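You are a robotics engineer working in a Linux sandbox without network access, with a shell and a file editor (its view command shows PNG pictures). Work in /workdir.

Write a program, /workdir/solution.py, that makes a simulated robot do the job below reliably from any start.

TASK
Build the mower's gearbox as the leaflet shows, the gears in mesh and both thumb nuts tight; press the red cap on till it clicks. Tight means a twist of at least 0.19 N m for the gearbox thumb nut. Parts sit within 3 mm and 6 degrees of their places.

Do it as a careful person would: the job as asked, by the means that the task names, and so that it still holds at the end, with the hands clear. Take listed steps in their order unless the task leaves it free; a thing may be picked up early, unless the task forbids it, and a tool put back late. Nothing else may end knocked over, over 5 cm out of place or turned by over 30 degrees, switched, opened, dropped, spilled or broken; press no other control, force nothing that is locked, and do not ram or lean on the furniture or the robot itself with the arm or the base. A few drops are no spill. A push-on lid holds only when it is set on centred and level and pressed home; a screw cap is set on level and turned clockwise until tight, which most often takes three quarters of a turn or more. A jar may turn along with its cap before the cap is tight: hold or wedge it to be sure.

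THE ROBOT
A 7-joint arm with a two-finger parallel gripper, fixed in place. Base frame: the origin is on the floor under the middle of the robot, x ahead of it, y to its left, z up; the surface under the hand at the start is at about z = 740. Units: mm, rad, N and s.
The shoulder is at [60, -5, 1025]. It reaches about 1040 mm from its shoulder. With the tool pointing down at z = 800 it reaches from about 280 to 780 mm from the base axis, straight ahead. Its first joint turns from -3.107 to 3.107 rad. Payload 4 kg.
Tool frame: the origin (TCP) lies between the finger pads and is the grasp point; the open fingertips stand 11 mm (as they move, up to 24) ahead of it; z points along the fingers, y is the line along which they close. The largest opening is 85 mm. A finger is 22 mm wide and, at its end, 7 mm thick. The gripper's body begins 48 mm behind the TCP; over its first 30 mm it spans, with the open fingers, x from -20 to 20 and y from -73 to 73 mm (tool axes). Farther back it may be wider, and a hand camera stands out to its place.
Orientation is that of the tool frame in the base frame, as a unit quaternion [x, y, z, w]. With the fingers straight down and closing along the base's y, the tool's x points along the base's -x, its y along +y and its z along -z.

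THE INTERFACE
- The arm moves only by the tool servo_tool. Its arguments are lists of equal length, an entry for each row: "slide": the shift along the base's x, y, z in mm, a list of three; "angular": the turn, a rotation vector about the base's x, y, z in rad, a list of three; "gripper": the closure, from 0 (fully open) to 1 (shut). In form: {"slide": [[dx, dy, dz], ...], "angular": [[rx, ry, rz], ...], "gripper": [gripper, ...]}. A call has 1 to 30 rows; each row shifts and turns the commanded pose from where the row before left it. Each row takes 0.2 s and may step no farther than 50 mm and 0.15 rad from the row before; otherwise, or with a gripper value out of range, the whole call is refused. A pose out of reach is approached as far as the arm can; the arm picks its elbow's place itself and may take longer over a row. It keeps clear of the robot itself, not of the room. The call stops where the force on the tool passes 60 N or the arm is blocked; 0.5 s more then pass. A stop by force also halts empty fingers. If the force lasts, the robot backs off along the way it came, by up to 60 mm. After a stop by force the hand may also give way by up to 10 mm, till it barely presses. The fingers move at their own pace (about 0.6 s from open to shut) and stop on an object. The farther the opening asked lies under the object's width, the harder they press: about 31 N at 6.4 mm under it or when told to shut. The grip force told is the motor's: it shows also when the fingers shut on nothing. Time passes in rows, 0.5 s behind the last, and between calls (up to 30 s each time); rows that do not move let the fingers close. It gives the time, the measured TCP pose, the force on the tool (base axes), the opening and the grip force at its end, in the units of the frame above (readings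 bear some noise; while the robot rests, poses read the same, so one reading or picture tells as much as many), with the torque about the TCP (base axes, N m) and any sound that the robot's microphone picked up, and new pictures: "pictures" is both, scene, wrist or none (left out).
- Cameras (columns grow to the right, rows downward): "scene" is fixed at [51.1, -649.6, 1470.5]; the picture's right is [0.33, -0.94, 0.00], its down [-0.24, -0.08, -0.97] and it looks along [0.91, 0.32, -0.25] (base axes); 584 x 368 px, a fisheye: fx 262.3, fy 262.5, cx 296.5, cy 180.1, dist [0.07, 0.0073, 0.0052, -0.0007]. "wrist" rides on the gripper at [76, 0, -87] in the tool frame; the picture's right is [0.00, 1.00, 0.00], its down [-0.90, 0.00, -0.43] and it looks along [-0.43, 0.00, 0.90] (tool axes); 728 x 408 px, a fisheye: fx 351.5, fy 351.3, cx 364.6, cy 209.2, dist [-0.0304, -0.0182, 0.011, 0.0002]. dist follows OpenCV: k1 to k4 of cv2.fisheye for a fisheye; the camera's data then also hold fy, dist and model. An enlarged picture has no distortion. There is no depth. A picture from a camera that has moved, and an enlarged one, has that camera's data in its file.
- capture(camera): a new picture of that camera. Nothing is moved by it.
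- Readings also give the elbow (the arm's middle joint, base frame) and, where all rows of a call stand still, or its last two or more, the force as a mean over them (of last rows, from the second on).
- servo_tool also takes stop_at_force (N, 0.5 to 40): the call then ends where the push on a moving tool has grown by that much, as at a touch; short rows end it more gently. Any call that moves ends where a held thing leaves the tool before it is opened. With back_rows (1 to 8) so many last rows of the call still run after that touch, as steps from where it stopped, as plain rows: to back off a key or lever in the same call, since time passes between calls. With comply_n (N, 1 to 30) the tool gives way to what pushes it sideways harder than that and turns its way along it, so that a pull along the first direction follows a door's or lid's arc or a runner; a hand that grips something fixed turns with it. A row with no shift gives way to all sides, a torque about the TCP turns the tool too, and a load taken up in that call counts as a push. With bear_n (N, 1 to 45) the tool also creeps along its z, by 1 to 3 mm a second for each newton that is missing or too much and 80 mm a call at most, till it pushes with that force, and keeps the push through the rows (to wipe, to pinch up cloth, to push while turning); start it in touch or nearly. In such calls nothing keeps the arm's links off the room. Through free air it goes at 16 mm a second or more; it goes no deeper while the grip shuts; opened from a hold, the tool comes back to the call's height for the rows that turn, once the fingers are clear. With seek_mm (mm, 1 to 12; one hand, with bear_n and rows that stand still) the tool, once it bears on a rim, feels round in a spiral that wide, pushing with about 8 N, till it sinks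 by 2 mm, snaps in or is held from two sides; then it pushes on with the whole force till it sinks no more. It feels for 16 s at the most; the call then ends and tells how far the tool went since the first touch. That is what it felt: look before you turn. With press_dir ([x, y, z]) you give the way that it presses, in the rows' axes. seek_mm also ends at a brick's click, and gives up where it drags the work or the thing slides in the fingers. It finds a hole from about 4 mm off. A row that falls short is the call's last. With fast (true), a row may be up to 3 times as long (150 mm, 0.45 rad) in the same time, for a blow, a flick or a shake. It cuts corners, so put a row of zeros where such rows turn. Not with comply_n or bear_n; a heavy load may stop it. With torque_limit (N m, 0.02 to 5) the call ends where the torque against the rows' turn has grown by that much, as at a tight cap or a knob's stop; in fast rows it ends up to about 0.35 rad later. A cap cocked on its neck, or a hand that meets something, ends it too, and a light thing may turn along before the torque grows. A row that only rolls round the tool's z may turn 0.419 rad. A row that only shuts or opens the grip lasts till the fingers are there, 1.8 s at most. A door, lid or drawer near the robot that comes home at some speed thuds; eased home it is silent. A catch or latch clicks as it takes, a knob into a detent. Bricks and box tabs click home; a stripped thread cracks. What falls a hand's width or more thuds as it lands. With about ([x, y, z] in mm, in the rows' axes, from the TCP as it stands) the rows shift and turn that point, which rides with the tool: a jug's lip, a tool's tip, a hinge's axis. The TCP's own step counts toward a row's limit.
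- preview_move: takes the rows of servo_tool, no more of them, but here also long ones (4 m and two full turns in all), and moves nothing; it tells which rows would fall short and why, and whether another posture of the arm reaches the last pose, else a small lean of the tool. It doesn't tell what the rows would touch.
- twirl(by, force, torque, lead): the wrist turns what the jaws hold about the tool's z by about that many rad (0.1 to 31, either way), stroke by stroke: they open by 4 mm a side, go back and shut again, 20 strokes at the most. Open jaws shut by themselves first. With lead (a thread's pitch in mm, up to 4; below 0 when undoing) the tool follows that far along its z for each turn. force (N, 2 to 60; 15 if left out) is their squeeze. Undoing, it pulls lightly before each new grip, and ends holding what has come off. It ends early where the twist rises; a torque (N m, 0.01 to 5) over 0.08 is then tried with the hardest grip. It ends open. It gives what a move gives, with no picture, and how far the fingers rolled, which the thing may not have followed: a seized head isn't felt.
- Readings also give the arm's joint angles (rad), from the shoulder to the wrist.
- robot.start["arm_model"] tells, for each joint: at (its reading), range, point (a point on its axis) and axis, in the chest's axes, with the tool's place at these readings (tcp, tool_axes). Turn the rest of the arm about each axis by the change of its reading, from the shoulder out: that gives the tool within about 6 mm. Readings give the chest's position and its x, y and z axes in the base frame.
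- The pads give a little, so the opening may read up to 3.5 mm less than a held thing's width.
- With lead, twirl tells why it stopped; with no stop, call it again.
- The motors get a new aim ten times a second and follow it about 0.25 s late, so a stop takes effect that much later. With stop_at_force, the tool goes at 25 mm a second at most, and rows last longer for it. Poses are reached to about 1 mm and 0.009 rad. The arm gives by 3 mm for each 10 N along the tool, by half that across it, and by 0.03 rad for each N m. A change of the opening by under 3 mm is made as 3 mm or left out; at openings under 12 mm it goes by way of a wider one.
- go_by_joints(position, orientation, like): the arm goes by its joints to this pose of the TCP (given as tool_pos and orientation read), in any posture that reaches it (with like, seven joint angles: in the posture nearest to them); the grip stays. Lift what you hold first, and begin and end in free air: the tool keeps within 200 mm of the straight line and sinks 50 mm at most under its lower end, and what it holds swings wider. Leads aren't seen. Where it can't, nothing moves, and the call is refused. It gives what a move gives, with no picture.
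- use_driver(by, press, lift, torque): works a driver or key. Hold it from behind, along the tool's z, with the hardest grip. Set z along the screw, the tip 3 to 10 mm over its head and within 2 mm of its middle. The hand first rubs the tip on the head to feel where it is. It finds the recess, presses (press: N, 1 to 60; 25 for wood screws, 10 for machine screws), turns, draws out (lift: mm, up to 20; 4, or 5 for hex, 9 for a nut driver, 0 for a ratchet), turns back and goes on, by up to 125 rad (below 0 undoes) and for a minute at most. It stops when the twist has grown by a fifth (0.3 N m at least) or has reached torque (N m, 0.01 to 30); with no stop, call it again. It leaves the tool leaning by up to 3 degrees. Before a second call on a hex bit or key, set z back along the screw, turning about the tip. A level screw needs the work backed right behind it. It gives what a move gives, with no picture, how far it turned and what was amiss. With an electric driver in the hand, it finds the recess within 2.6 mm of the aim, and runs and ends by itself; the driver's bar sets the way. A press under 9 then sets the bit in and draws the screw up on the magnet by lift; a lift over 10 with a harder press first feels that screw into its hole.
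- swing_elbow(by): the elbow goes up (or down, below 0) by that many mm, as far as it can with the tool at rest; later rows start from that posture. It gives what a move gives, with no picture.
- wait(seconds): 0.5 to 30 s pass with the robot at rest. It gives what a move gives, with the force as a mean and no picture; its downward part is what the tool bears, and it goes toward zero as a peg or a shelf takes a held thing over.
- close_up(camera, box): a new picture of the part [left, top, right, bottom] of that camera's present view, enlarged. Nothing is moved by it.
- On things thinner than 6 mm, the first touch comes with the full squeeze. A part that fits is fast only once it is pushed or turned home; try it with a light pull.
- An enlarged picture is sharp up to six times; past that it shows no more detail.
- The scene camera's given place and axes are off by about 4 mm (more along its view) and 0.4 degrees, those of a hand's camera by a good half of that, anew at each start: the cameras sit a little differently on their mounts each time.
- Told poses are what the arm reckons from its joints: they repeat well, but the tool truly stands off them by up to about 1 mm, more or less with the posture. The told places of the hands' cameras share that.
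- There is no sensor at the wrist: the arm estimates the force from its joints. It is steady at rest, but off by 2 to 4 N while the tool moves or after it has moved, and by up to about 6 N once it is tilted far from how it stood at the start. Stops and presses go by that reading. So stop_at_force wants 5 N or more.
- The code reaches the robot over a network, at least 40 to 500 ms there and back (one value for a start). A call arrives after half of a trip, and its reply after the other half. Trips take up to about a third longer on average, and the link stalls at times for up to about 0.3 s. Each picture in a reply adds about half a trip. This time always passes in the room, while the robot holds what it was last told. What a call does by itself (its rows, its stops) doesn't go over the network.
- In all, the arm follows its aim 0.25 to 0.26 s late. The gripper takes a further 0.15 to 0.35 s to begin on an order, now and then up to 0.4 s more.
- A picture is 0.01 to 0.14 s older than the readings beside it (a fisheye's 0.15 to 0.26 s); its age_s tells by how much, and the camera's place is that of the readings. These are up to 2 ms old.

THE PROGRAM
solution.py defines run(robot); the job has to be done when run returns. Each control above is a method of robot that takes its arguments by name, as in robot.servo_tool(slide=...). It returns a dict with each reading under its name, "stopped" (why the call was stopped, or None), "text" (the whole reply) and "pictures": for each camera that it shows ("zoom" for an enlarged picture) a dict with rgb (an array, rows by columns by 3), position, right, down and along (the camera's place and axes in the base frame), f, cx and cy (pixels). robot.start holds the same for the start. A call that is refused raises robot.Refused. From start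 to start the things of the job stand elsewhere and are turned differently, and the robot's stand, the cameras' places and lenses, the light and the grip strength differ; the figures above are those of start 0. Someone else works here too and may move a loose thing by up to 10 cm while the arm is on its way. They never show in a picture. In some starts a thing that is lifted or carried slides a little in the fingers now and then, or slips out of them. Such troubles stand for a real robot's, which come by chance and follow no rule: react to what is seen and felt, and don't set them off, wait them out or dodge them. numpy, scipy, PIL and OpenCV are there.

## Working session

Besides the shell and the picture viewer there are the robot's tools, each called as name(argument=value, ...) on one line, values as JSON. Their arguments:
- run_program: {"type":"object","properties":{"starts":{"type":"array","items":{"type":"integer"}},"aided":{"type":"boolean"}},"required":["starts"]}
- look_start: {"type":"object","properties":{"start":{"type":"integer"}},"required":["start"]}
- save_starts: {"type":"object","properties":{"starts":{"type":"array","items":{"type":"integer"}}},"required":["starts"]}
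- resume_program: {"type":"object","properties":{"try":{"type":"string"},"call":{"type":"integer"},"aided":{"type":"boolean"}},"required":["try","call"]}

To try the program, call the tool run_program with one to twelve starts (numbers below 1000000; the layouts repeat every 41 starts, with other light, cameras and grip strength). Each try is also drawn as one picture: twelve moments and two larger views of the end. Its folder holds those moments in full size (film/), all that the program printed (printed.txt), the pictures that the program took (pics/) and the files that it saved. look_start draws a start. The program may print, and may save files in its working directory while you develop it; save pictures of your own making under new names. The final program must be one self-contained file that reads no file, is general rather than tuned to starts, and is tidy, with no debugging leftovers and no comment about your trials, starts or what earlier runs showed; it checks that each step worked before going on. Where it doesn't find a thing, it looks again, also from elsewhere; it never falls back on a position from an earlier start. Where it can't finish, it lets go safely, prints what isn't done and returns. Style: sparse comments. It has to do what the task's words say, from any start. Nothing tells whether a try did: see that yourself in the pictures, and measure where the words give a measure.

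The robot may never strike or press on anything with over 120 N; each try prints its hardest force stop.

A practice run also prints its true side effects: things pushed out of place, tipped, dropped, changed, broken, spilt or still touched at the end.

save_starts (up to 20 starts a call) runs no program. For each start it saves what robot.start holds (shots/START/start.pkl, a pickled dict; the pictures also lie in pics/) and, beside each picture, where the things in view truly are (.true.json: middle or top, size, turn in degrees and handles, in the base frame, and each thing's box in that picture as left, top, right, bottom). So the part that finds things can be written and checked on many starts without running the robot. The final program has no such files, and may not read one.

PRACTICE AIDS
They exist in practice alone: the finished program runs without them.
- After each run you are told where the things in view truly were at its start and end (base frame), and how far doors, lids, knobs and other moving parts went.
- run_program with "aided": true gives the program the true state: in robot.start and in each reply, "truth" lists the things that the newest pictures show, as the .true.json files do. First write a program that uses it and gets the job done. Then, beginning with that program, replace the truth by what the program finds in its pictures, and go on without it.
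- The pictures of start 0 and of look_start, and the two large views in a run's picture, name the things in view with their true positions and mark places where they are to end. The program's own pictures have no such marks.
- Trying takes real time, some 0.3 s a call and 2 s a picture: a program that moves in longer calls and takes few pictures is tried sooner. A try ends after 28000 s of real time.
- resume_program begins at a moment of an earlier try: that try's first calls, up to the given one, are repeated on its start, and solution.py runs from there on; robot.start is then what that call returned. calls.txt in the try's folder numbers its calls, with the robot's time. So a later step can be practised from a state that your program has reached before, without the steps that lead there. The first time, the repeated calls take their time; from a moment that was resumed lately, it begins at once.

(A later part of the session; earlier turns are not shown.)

View /workdir/dev/a.png

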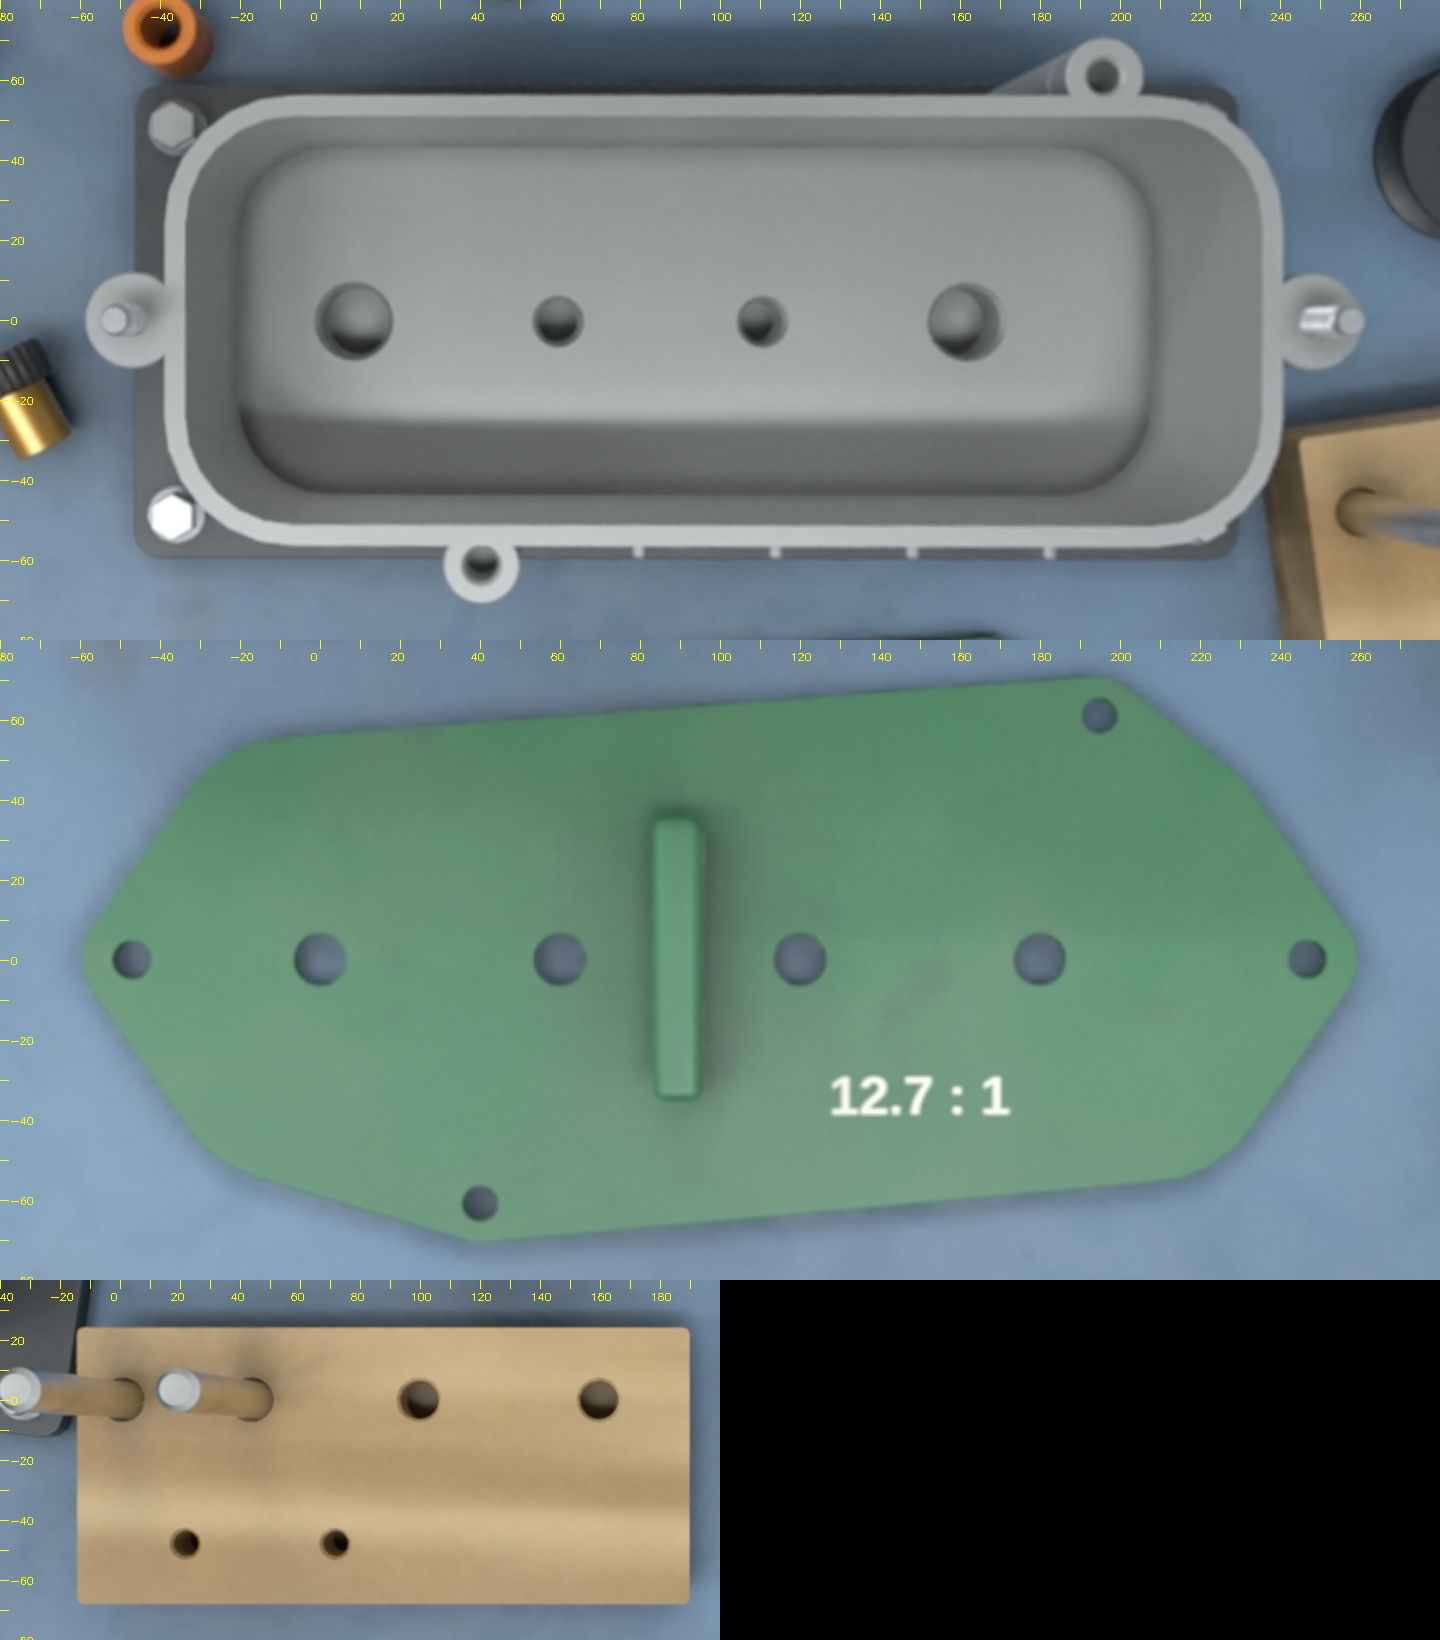

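```bash
cd /workdir; ls -la . dev dev/src; cat dev/src/10_geom.py
```

```text
.:
total 40
drwxr-xr-x  7 agent agent 4096 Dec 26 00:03 .
drwxr-xr-x 22 root  root  4096 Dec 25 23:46 ..
drwxr-xr-x  3 agent agent 4096 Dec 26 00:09 dev
drwxr-xr-x  2 agent agent 4096 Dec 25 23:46 pics
drwxr-xr-x  9 agent agent 4096 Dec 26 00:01 runs
drwxr-xr-x 32 agent agent 4096 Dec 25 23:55 shots
-rw-r--r--  1 agent agent 5184 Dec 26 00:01 solution.py
drwxr-xr-x  3 agent agent 4096 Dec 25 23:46 start0

dev:
total 27092
drwxr-xr-x 3 agent agent    4096 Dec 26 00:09 .
drwxr-xr-x 7 agent agent    4096 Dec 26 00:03 ..
-rw-r--r-- 1 agent agent 1465445 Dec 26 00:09 a.png
-rw-r--r-- 1 agent agent 3457431 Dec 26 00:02 b.png
-rw-r--r-- 1 agent agent    1797 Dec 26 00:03 ba.py
-rw-r--r-- 1 agent agent 2932080 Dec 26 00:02 c.png
-rw-r--r-- 1 agent agent     204 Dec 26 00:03 cal24.pkl
-rw-r--r-- 1 agent agent    2547 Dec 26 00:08 dims.py
-rw-r--r-- 1 agent agent    2309 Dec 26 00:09 dims2.py
-rw-r--r-- 1 agent agent     799 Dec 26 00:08 dv.py
-rw-r--r-- 1 agent agent     429 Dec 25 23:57 e1.py
-rw-r--r-- 1 agent agent     736 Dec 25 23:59 e2.py
-rw-r--r-- 1 agent agent     963 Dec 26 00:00 e3.py
-rw-r--r-- 1 agent agent    1585 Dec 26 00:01 e4.py
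-rw-r--r-- 1 agent agent 4762443 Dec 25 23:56 leaf.png
-rw-r--r-- 1 agent agent 1988410 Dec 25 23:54 m_scene_0.png
-rw-r--r-- 1 agent agent 1982443 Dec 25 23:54 m_scene_12.png
-rw-r--r-- 1 agent agent  645147 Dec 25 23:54 m_scene_18.png
-rw-r--r-- 1 agent agent 1899019 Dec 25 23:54 m_scene_6.png
-rw-r--r-- 1 agent agent 2584857 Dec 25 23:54 m_wrist_0.png
-rw-r--r-- 1 agent agent 2577755 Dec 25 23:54 m_wrist_12.png
-rw-r--r-- 1 agent agent  772302 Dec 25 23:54 m_wrist_18.png
-rw-r--r-- 1 agent agent 2522907 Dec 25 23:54 m_wrist_6.png
-rw-r--r-- 1 agent agent     617 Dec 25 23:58 mont.py
-rw-r--r-- 1 agent agent    1750 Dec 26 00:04 rect.py
-rw-r--r-- 1 agent agent   63567 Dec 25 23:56 scatter.png
drwxr-xr-x 2 agent agent    4096 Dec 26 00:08 src
-rw-r--r-- 1 agent agent    2812 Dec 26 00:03 tri.py
-rw-r--r-- 1 agent agent    3599 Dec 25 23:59 xlib.py

dev/src:
total 32
drwxr-xr-x 2 agent agent 4096 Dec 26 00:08 .
drwxr-xr-x 3 agent agent 4096 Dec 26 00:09 ..
-rw-r--r-- 1 agent agent 3139 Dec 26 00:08 10_geom.py
-rw-r--r-- 1 agent agent 8698 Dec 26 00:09 20_shape.py
-rw-r--r-- 1 agent agent 6237 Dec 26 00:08 30_view.py
"""Builds the mower gearbox as its leaflet shows, guided by the hand camera."""
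from functools import cached_property

import cv2
import numpy as np
from scipy.spatial.transform import Rotation

PI = np.pi
EX, EY, UP = np.eye(3)
BENCH_Z, PLATE_Z, FLOOR_Z, RIM_Z = 740.0, 748.0, 768.0, 824.0


class Failed(Exception):
    """A step did not work."""


# ---------------------------------------------------------------- geometry

def vec(*values):
    return np.array(values, float)


def unit(v):
    return v / (np.linalg.norm(v, axis=-1, keepdims=True) + 1e-12)


def wrap(angle, period=2 * PI):
    return (angle + period / 2) % period - period / 2


def turn(rotvec):
    return cv2.Rodrigues(np.asarray(rotvec, float))[0]


def rotvec_of(R):
    return Rotation.from_matrix(R).as_rotvec()


def heading(v):
    return np.arctan2(v[1], v[0])


def polar(radius, angle, z=0.0):
    return np.stack(np.broadcast_arrays(radius * np.cos(angle), radius * np.sin(angle), z), -1)


def grid(*axes):
    return np.stack(np.meshgrid(*axes, indexing="ij"), -1).reshape(-1, len(axes)).astype(float)


def span(half, step):
    n = int(round(half / step))
    return np.arange(-n, n + 1) * step


class Pose:
    def __init__(self, p=(0, 0, 0), R=None):
        self.p = np.array(p, float)
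        self.R = np.eye(3) if R is None else R

    @staticmethod
    def flat(x, y, z, yaw=0.0):
        return Pose((x, y, z), turn(UP * yaw))

    def __call__(self, points):
        return np.asarray(points, float) @ self.R.T + self.p

    def __matmul__(self, other):
        return Pose(self(other.p), self.R @ other.R)

    @property
    def inv(self):
        return Pose(-self.R.T @ self.p, self.R.T)

    @property
    def axis(self):
        return self.R[:, 2]

    @property
    def yaw(self):
        return heading(self.R[:, 0])

    def moved(self, shift):
        return Pose(self.p + shift, self.R)

    def turned(self, rotvec, about):
        R = turn(rotvec)
        return Pose(about + R @ (self.p - about), R @ self.R)


def ring(centre, radius, step):
    angle = np.linspace(0, 2 * PI, int(np.clip(2 * PI * radius / step, 10, 96)), endpoint=False)
    return polar(radius, angle) + centre, polar(1.0, angle + PI / 2)


def polyline(corners, step):
    points, tangents = [], []
    for a, b in zip(corners[:-1], corners[1:]):
        n = max(1, int(np.linalg.norm(b - a) / step))
        points.append(a + (b - a) * ((np.arange(n) + 0.5) / n)[:, None])
        tangents.append(np.tile(unit(b - a), (n, 1)))
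    return np.vstack(points), np.vstack(tangents)


def join(pieces):
    return tuple(np.concatenate(column) for column in zip(*pieces))


def rounded_box(x0, x1, y0, y1, radius, z, facets=6):
    corners = [polar(radius, (k + np.linspace(0, 1, facets + 1)) * PI / 2, z) + vec(x, y, 0)
               for k, (x, y) in enumerate([(x1 - radius, y1 - radius), (x0 + radius, y1 - radius),
                                           (x0 + radius, y0 + radius), (x1 - radius, y0 + radius)])]
    return np.vstack(corners + [corners[0][:1]])


def box_corners(x0, x1, y0, y1, z0, z1):
    return grid((x0, x1), (y0, y1), (z0, z1))
```

```bash
cd /workdir; cat dev/src/20_shape.py
```

```text
# ---------------------------------------------------------------- part models

class Shape:
    """A turned part. The outline runs out along the bottom, up and back in along the top;
    each corner is (radius, height, colour of the next face[, "hex"])."""

    def __init__(self, outline, teeth=()):
        self.rz = np.array([c[:2] for c in outline], float)
        self.colours = [c[2] for c in outline]
        self.hexagonal = [len(c) > 3 for c in outline]
        self.teeth = teeth
        self.height = self.rz[:, 1].max()
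        self.radius = max([self.rz[:, 0].max()] + [t[2] for t in teeth])
        self.size = np.hypot(self.height, 2 * self.radius)
        self.centre = vec(0, 0, self.height / 2)
        self.run = np.roll(self.rz, -1, 0) - self.rz
        self.normal = unit(self.run[:, ::-1] * (1, -1))
        section = np.zeros((int(self.height * 10) + 3, int(self.radius * 10) + 3), np.uint8)
        cv2.fillPoly(section, [np.round((self.rz * 10 + (0, 1)) * 8).astype(np.int32)], 1, shift=3)
        self.section = section.astype(bool)

    def hides(self, points, eye):
        steps = 0.25 + self.size * np.linspace(0, 1, 48) ** 2
        q = points[:, None] + unit(eye - points)[:, None] * steps[:, None]
        rows = np.clip(np.round(q[..., 2] * 10 + 1).astype(int), 0, self.section.shape[0] - 1)
        cols = np.minimum(np.round(np.hypot(q[..., 0], q[..., 1]) * 10).astype(int), self.section.shape[1] - 1)
        return self.section[rows, cols].any(1)

    def edges(self, eye, step):
        """Points and tangents of the round edges and silhouettes that show from the eye."""
        pieces = []
        for i, (r, z) in enumerate(self.rz):
            if r == 0:
                continue
            if not self.hexagonal[i]:
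                P, T = ring(UP * z, r, step)
                out = unit(self.normal[i] + self.normal[i - 1])
                pieces.append((P, T, np.cross(T, UP) * out[0] + UP * out[1]))
            (dr, dz), (nr, nz) = self.run[i], self.normal[i]
            if dz > 2 and not (self.hexagonal[i] and self.hexagonal[(i + 1) % len(self.rz)]):
                cosine = (r * nr - nz * (eye[2] - z)) / (nr * np.hypot(*eye[:2]) + 1e-9)
                for side in (-1, 1) if abs(cosine) < 0.95 else ():
                    a = heading(eye) + side * np.arccos(cosine)
                    P, T = polyline(np.array([polar(r, a, z), polar(r + dr, a, z + dz)]), step)
                    pieces.append((P, T, np.tile(polar(nr, a, nz), (len(P), 1))))
        P, T, out = join(pieces)
        show = ~self.hides(P + 0.2 * out, eye)
        return P[show], T[show]

    def tooth_band(self, eye, step):
        """Radial strokes over the tooth rings, which match at any phase."""
        pieces = [(np.zeros((0, 3)),) * 2]
        for _, root, tip, z0, z1 in self.teeth:
            P, T = ring(UP * (z1 - 1 if eye[2] > z1 else z0 + 1), (root + tip) / 2, step)
            show = ~self.hides(P, eye)
            pieces.append((P[show], np.cross(T, UP)[show]))
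        return join(pieces)

    def skin(self, eye, step):
        """Surface points that show from the eye, with their colours."""
        pieces = []
        for (r, z), (dr, dz), (nr, nz), colour in zip(self.rz, self.run, self.normal, self.colours):
            length = np.hypot(dr, dz)
            if colour is None or length < 2:
                continue
            n = max(1, int(length / step))
            for t in (np.arange(n) + 0.5) / n:
                P, T = ring(UP * (z + t * dz), r + t * dr, step)
                out = np.cross(T, UP) * nr + UP * nz
                facing = np.sum(out * unit(eye - P), 1) > 0.3
                pieces.append((P[facing] + 0.15 * out[facing], np.full(facing.sum(), COLOURS.index(colour))))
        P, colour = join(pieces)
        show = ~self.hides(P, eye)
        return P[show], colour[show]

    def tooth_edges(self, which):
        count, root, tip, _, z = self.teeth[which]
        flank = np.array([(root + 0.8, 1.9, z - 2.5), (tip - 3.2, 1.7, z - 2.5), (tip - 0.2, 0.6, z - 2.5)])
        ridge = np.array([(root + 0.5, 0, z), (tip - 1.2, 0, z)])
        P, T = join([polyline(line, 1.0) for line in (flank, flank * (1, -1, 1), ridge)])
        spins = [turn(UP * 2 * PI * k / count) for k in range(count)]
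        return join([(P @ R.T, T @ R.T) for R in spins])

    def hex_edges(self):
        rings = [(r, z) for (r, z), flag in zip(self.rz, self.hexagonal) if flag]
        r, z = max(rings, key=lambda c: (round(c[0], 1), c[1]))
        return polyline(polar(r / np.cos(PI / 6), np.arange(7) * PI / 3, z), 0.5)

    @cached_property
    def hull(self):
        """(radius, height) corners of the envelope, teeth included."""
        return np.vstack([self.rz] + [[(t[2], t[3]), (t[2], t[4])] for t in self.teeth])

    def width_at(self, z0, z1):
        rows = self.section[max(int(z0 * 10) + 1, 1):int(z1 * 10) + 2]
        radius = np.flatnonzero(rows.any(0)).max(initial=0) / 10
        return 2 * max([radius] + [t[2] for t in self.teeth if t[3] < z1 and t[4] > z0])

    def lowest(self, tilt):
        """Height of the lowest point over the origin, with the axis so far from upright."""
        return np.min(self.hull[:, 1] * np.cos(tilt) - self.hull[:, 0] * np.sin(tilt))

    def resting(self, x, y, z, tilt=0.0, yaw=0.0):
        R = turn(UP * yaw) @ turn(EY * tilt)
        foot = R @ self.centre * (1, 1, 0)
        return Pose(vec(x, y, z - self.lowest(tilt)) - foot, R)


COLOURS = ("brass", "orange", "red", "cream", "black", "steel", "green", "wood")


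def sleeve(colour, height):
    return Shape([(7.53, 0, colour), (10.47, 0, colour), (10.95, 0.5, colour), (10.95, height - 0.5, colour),
                  (10.47, height, colour), (7.53, height, colour), (6.22, height - 1.3, None), (6.22, 1.3, colour)])


def pin(colour, radius, height, bevel):
    return Shape([(0, 0, colour), (radius - bevel, 0, colour), (radius, bevel, colour),
                  (radius, height - bevel, colour), (radius - bevel, height, colour), (0, height, None)])


SHAPES = {
    "bushing": Shape([(7.0, 0, "brass"), (9.0, 0, "brass"), (9.92, 1, "brass"), (9.92, 14, "brass"),
                      (13.94, 14, "brass"), (13.94, 21.5, "brass"), (13.5, 22, "brass"), (7.67, 22, "brass"),
                      (6.17, 20.5, None), (6.17, 0.8, "brass")]),
    "dowel pin": pin("black", 4, 28, 1.2),
    "plain shaft": pin("steel", 6, 80, 1.8),
    "output shaft": Shape([(0, 0, "steel"), (4.5, 0, "steel"), (5.95, 1.5, "steel"), (5.95, 22.3, "black"),
                           (10.43, 22.3, "black"), (10.43, 48.5, "black"), (7, 48.5, "steel", "hex"),
                           (7, 66, "steel", "hex"), (5.95, 68.5, "steel", "hex"), (5.95, 68.6, "steel"),
                           (6, 78.1, "steel"), (4.24, 80, "steel"), (0, 80, None)]),
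    "input shaft": Shape([(0, 0, "steel"), (4.5, 0, "steel"), (5.95, 1.5, "steel"), (5.95, 22, "steel"),
                          (14.05, 22, None), (14.05, 33.8, "steel"), (5.95, 33.8, "steel"), (5.95, 81.5, "steel"),
                          (4.75, 81.5, "steel", "hex"), (4.75, 97.5, "steel", "hex"), (3.53, 100, "steel", "hex"),
                          (3.53, 100.1, "steel"), (3.53, 107, "steel"), (2.5, 108, "steel"), (0, 108, None)],
                         teeth=[(12, 14.25, 20.7, 22, 33.8)]),
    "short spacer": sleeve("cream", 9),
    "long spacer": sleeve("orange", 22),
    "double gear": Shape([(7.45, 0, "steel"), (38.1, 0, None), (38.1, 10, "steel"), (14.2, 10, None),
                          (14.2, 24, "steel"), (7.45, 24, "steel"), (6.2, 22.7, None), (6.2, 1.3, "steel")],
                         teeth=[(28, 38.25, 44.7, 0, 10), (12, 14.25, 20.7, 10, 24)]),
    "bronze gear": Shape([(7.3, 0, "brass", "hex"), (37.9, 0, None), (37.9, 10, "brass"), (14.95, 10, "brass"),
                          (14.95, 18.2, "brass"), (14.2, 19, "brass"), (7.3, 19, None, "hex")],
                         teeth=[(28, 38.25, 44.7, 0, 10)]),
    "thumb nut": Shape([(5.35, 0, "brass"), (8.47, 0, "brass"), (8.96, 0.5, "brass"), (8.96, 20, "black"),
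                        (12.7, 20, "black"), (12.7, 30.9, "black"), (11.65, 32, "black"), (0, 32, None),
                        (0, 18, None), (4.27, 18, None), (4.27, 1.1, "brass")]),
    "pulley": Shape([(5, 0, "black", "hex"), (28, 0, None), (28, 1.55, "black"), (20, 7, "black"),
                     (28, 12.45, None), (27.95, 14, "black"), (12.2, 14, "steel"), (12.2, 17, "steel"),
                     (11.37, 17.8, "steel"), (5, 17.8, None, "hex")]),
    "red cap": Shape([(3.6, 0, "red"), (9, 0, "red"), (9, 11, "red"), (8, 12, "red"), (0, 12, None), (0, 8, None),
                      (3.6, 8, None)]),
}
```

```bash
cd /workdir; cat dev/src/30_view.py; cat dev/dv.py; cat dev/xlib.py; cat dev/mont.py
```

```text
# ---------------------------------------------------------------- pictures

def sample(image, uv):
    uv = uv.astype(np.float32)
    return cv2.remap(image, uv[..., 0], uv[..., 1], cv2.INTER_LINEAR, borderMode=cv2.BORDER_REPLICATE)


def ramp(x, low, high):
    return np.clip((x - low) / (high - low), 0, 1)


class Camera:
    """What is learnt of the hand camera: how it sits on its mount, and its colour cast."""

    def __init__(self):
        self.error = np.zeros(6)
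        self.gains = np.ones(3, np.float32)

    @property
    def correction(self):
        return Pose(self.error[:3], turn(self.error[3:]))


class View:
    def __init__(self, picture, camera, tool=None, opening=85.0):
        self.rgb = picture["rgb"]
        self.camera, self.tool, self.opening = camera, tool, opening
        u, _, vt = np.linalg.svd(np.array([picture[k] for k in ("right", "down", "along")], float).T)
        self.told = Pose(picture["position"], u @ vt)
        self.f = picture["f"]
        self.middle = vec(picture["cx"], picture["cy"])
        self.rows, self.cols = self.rgb.shape[:2]
        self.fields = {}

    @property
    def pose(self):
        return self.told @ self.camera.correction

    @property
    def eye(self):
        return self.pose.p

    def project(self, points):
        pose = self.pose
        q = (points - pose.p) @ pose.R
        return q[..., :2] / np.maximum(q[..., 2:], 1.0) * self.f + self.middle

    def on_plane(self, uv, z):
        pose = self.pose
        q = (np.asarray(uv, float) - self.middle) / self.f
        rays = np.concatenate([q, np.ones_like(q[..., :1])], -1) @ pose.R.T
        return pose.p + rays * ((z - pose.p[2]) / np.minimum(rays[..., 2:], -1e-3))

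    def scale(self, point):
        """Pixels to a millimetre at this point."""
        return self.f / max((point - self.eye) @ self.pose.axis, 1.0)

    def inside(self, uv, margin=2):
        return ((uv >= margin) & (uv < (self.cols - 1 - margin, self.rows - 1 - margin))).all(-1)

    def pixels(self, uv):
        cols = np.clip(np.round(uv[..., 0]).astype(int), 0, self.cols - 1)
        return np.clip(np.round(uv[..., 1]).astype(int), 0, self.rows - 1) * self.cols + cols

    def trace(self, P, T):
        """Picture positions and unit normals of edge points."""
        uv = self.project(P)
        along = unit(self.project(P + 0.05 * T) - uv)
        return uv, along[..., ::-1] * (1, -1)

    @cached_property
    def tone(self):
        return np.log(self.rgb.astype(np.float32) + 14)

    def field(self, blur):
        """Edge direction as a doubled-angle vector, of unit length where the edge is clear."""
        blur = 2 ** (round(2 * np.log2(max(blur, 1))) / 2)
        if blur not in self.fields:
            smooth = cv2.GaussianBlur(self.tone, (0, 0), blur)
            gx, gy = (cv2.Sobel(smooth, cv2.CV_32F, *d, scale=blur / 8) for d in ((1, 0), (0, 1)))
            xx, yy, xy = (gx * gx).sum(2), (gy * gy).sum(2), (gx * gy).sum(2)
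            self.fields[blur] = (np.dstack([xx - yy, 2 * xy]) / (xx + yy + 0.05 ** 2)[..., None]).reshape(-1, 2)
        return self.fields[blur]

    def agreement(self, P, T, blur):
        """How well the picture's edges run along these edge points, from -1 to 1 for each."""
        uv, n = self.trace(P, T)
        doubled = self.field(blur)[self.pixels(uv)]
        value = doubled[..., 0] * (n[..., 0] ** 2 - n[..., 1] ** 2) + doubled[..., 1] * 2 * n[..., 0] * n[..., 1]
        return value * self.inside(uv)

    def snap(self, uv, normal, reach):
        """Distance along each normal to the edge next to it, and that edge's weight."""
        stride = max(1.0, reach / 8)
        steps = span(reach + 2 * stride, stride / 2)
        along = normal[:, ::-1] * (1, -1)
        line = uv[:, None] + normal[:, None] * steps[:, None]
        profile = sum(sample(self.tone, line + along[:, None] * side * stride) for side in (-2, -1, 0, 1, 2)) / 5
        profile = cv2.GaussianBlur(profile, (9, 1), 1.5)
        slope = np.linalg.norm(profile[:, 2:] - profile[:, :-2], axis=2)
        before, here, after = slope[:, :-2], slope[:, 1:-1], slope[:, 2:]
        strength = here / (here + 0.06)
        merit = strength * ((here >= before) & (here > after)) * np.exp(-0.5 * (steps[2:-2] / (0.7 * reach)) ** 2)
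        best = np.arange(len(uv)), merit.argmax(1)
        fine = 0.5 * (before - after)[best] / np.minimum((before - 2 * here + after)[best], -1e-6)
        weight = strength[best] * (merit[best] > 0) * (here[best] > 0.015) * self.inside(uv, reach)
        return steps[2:-2][best[1]] + np.clip(fine, -1, 1) * stride / 2, weight


def fit(views, edges, place, start, spread, reaches):
    """Fits parameters so that a model's edges lie on the pictures' edges.

    place(x) gives the model's pose, edges(view, pose) its visible points and tangents;
    spread is the parameters' prior deviation, reaches the search widths in pixels."""
    start, spread = np.array(start, float), np.array(spread, float)
    x = start.copy()
    support = 0.0
    for reach in reaches:
        pose, matches = place(x), []
        for view in views:
            P, T = edges(view, pose)
            if len(P):
                uv, normal = view.trace(pose(P), T @ pose.R.T)
                offset, weight = view.snap(uv, normal, reach)
                matches.append((view, P, normal, np.sum(uv * normal, 1) + offset, weight))
        if not matches:
            break
        weight = np.concatenate([m[4] for m in matches])

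        def misfit(values):
            at = place(values)
            return np.concatenate([np.sum(v.project(at(P)) * n, 1) - aim for v, P, n, aim, _ in matches])

        error = misfit(x)
        J = np.stack([misfit(x + d) - error for d in np.diag(spread * 1e-3)], 1) * 1e3
        step, width = np.zeros(len(x)), max(0.3 * reach, 0.8)
        for _ in range(5):
            w = weight / (1 + ((error + J @ step) / width) ** 2) ** 2 / (3 * width) ** 2
            step = -np.linalg.solve(J.T @ (J * w[:, None]) + np.eye(len(x)), J.T @ (w * error) + (x - start) / spread)
        x += step * spread
        support = np.mean((np.abs(error + J @ step) < 1.5 * width) * np.minimum(2 * weight, 1))
    place(x)
    return x, support

import glob,pickle,sys,time
for _f in sorted(glob.glob('/workdir/dev/src/*.py')): exec(compile(open(_f).read(),_f,'exec'))
np.set_printoptions(precision=2,suppress=True,linewidth=170)
def load(f): return pickle.load(open(f,'rb'))
def draw(view,P,col=(0,255,0),im=None,r=1):
    if im is None: im=np.ascontiguousarray((255*(view.rgb[:,:,::-1]/255)**0.8).astype(np.uint8))
    for u in view.project(P):
        if np.abs(u).max()<5000: cv2.circle(im,(int(u[0]*16),int(u[1]*16)),int(r*16),col,-1,cv2.LINE_AA,4)
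    return im
def montage(ims,n,sz,out='/workdir/dev/a.png'):
    ims=[cv2.resize(i,(sz,int(sz*i.shape[0]/i.shape[1])),interpolation=cv2.INTER_AREA) for i in ims]
    while len(ims)%n: ims.append(ims[0]*0)
    cv2.imwrite(out,np.vstack([np.hstack(ims[i:i+n]) for i in range(0,len(ims),n)]))
import numpy as np, cv2, pickle, json
from scipy.spatial.transform import Rotation as Rot
DOWN=Rot.from_quat([0,1,0,0])
def ori(yaw,pitch=0,roll=0):
    # tool x (camera side) points along base direction `yaw`; pitch>0 turns the view toward straight down
    return Rot.from_rotvec([0,0,yaw+np.pi])*DOWN*Rot.from_rotvec([0,pitch,0])*Rot.from_rotvec([roll,0,0])
class X:
    def __init__(s,robot):
        s.robot=robot; s.r=robot.start; s.g=0; s.log=[]
    def pose(s): return np.array(s.r['tool_pos']),Rot.from_quat(s.r['orientation'])
    def go(s,p,R=None,g=None,step=45,**k):
        p0,R0=s.pose()
        if R is None: R=R0
        if g is not None: s.g=g
        d=np.array(p,float)-p0; w=(R*R0.inv()).as_rotvec()
        n=int(max(np.linalg.norm(d)/step,np.linalg.norm(w)/0.14))+1
        m=n
        while m>0:
            q=min(m,30); m-=q
            s.r=s.robot.servo_tool(slide=[(d/n).tolist()]*q,angular=[(w/n).tolist()]*q,gripper=[s.g]*q,**k)
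        s.show('go',p)
        return s.r
    def show(s,tag,p=None):
        r=s.r
        print(tag,None if p is None else np.round(p,1),'t',r['time'],r['tool_pos'],r['orientation'],'F',r['wrist_force'],'T',r['wrist_torque'],'w',r['grip_width'],r['finger_force'],r['joint angles'],r['stopped'])
    def jgo(s,p,R,**k):
        s.r=s.robot.go_by_joints(position=list(map(float,p)),orientation=R.as_quat().tolist(),**k); s.show('jgo',p)
    def campose(s,target,dist,yaw,pitch):
        R=ori(yaw,pitch)
        along=R.apply([-0.43,0,0.903])
        cam=np.array(target)-along*dist
        return cam-R.apply([76,0,-87]),R
    def zoom(s,target,rad):
        p,R=s.pose()
        c=R.inv().apply(np.array(target)-p)-[76,0,-87]
        v=np.array([c[1],c@[-0.903,0,-0.43],c@[-0.43,0,0.903]])
        th=np.arctan2(np.hypot(v[0],v[1]),v[2]); td=th*(1-0.0304*th**2-0.0182*th**4+0.011*th**6)
        u=v[:2]/max(np.hypot(v[0],v[1]),1e-9)*td*351.5+[364.6,209.2]
        h=rad/np.linalg.norm(v)*351.5
        box=[int(max(0,u[0]-h)),int(max(0,u[1]-h)),int(min(728,u[0]+h)),int(min(408,u[1]+h))]
        r=s.robot.close_up(camera='wrist',box=box)
        print('zoom',box,r['text'])
        return r
def wrap(a): return (a+np.pi)%(2*np.pi)-np.pi
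def azi(p): return np.arctan2(p[1],p[0]-60)
def split(R):
    z=R.apply([0,0,1]); ax=np.cross([0,0,-1],z); s=np.linalg.norm(ax)
    w=ax/max(s,1e-9)*np.arctan2(s,-z[2])
    x=(Rot.from_rotvec(-w)*R).apply([1,0,0])
    return w,np.arctan2(x[1],x[0])
def travel(s,p,R,g=None,**k):
    p0,R0=s.pose(); p=np.array(p,float)
    if g is not None: s.g=g
    w0,y0=split(R0); w1,y1=split(R)
    j=s.r['joint angles']
    est=j[6]; r0=est+wrap(y0-azi(p0)-est)
    r1=wrap(y1-azi(p))
    y0=r0+azi(p0); y1=r1+azi(p)
    n=int(max(np.linalg.norm(p-p0)/45,(abs(y1-y0)+np.linalg.norm(w1-w0))/0.14))+1
    P=[p0+(p-p0)*t for t in np.linspace(0,1,n+1)]
    Q=[Rot.from_rotvec(w0+(w1-w0)*t)*ori(y0+(y1-y0)*t) for t in np.linspace(0,1,n+1)]
    sl=[(b-a).tolist() for a,b in zip(P,P[1:])]; an=[(b*a.inv()).as_rotvec().tolist() for a,b in zip(Q,Q[1:])]
    for i in range(0,n,30):
        s.r=s.robot.servo_tool(slide=sl[i:i+30],angular=an[i:i+30],gripper=[s.g]*len(sl[i:i+30]),**k)
    s.show('tr',p)
X.travel=travel
def hop(s,p,R,z=960):
    p0,R0=s.pose()
    if p0[2]<z-5: s.go([p0[0],p0[1],z])
    s.travel([p[0],p[1],max(z,p[2])],R)
    s.go(p,R)
X.hop=hop
def tag(s,name,r):
    pic=r['pictures'].get('zoom') or r['pictures'].get('wrist')
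    pickle.dump(dict(pic=pic,pos=s.r['tool_pos'],quat=s.r['orientation'],q=s.r['joint angles'],w=s.r['grip_width'],truth=r.get('truth')),open(f'{name}.pkl','wb'))
X.tag=tag
import sys,cv2,numpy as np
out=sys.argv[1]; n=int(sys.argv[2]); sz=int(sys.argv[3]); fs=sys.argv[4:]
ims=[]
for f in fs:
    im=cv2.imread(f); h,w=im.shape[:2]; k=sz/max(h,w)
    im=cv2.resize(im,(int(w*k),int(h*k)),interpolation=cv2.INTER_AREA if k<1 else cv2.INTER_CUBIC)
    cv2.putText(im,f.split('/')[-1][:-4],(5,18),0,0.55,(0,0,255),2)
    ims.append(im)
H=max(i.shape[0] for i in ims); W=max(i.shape[1] for i in ims)
ims=[cv2.copyMakeBorder(i,0,H-i.shape[0],0,W-i.shape[1],0) for i in ims]
while len(ims)%n: ims.append(ims[0]*0)
cv2.imwrite(out,np.vstack([np.hstack(ims[i:i+n]) for i in range(0,len(ims),n)]))
```

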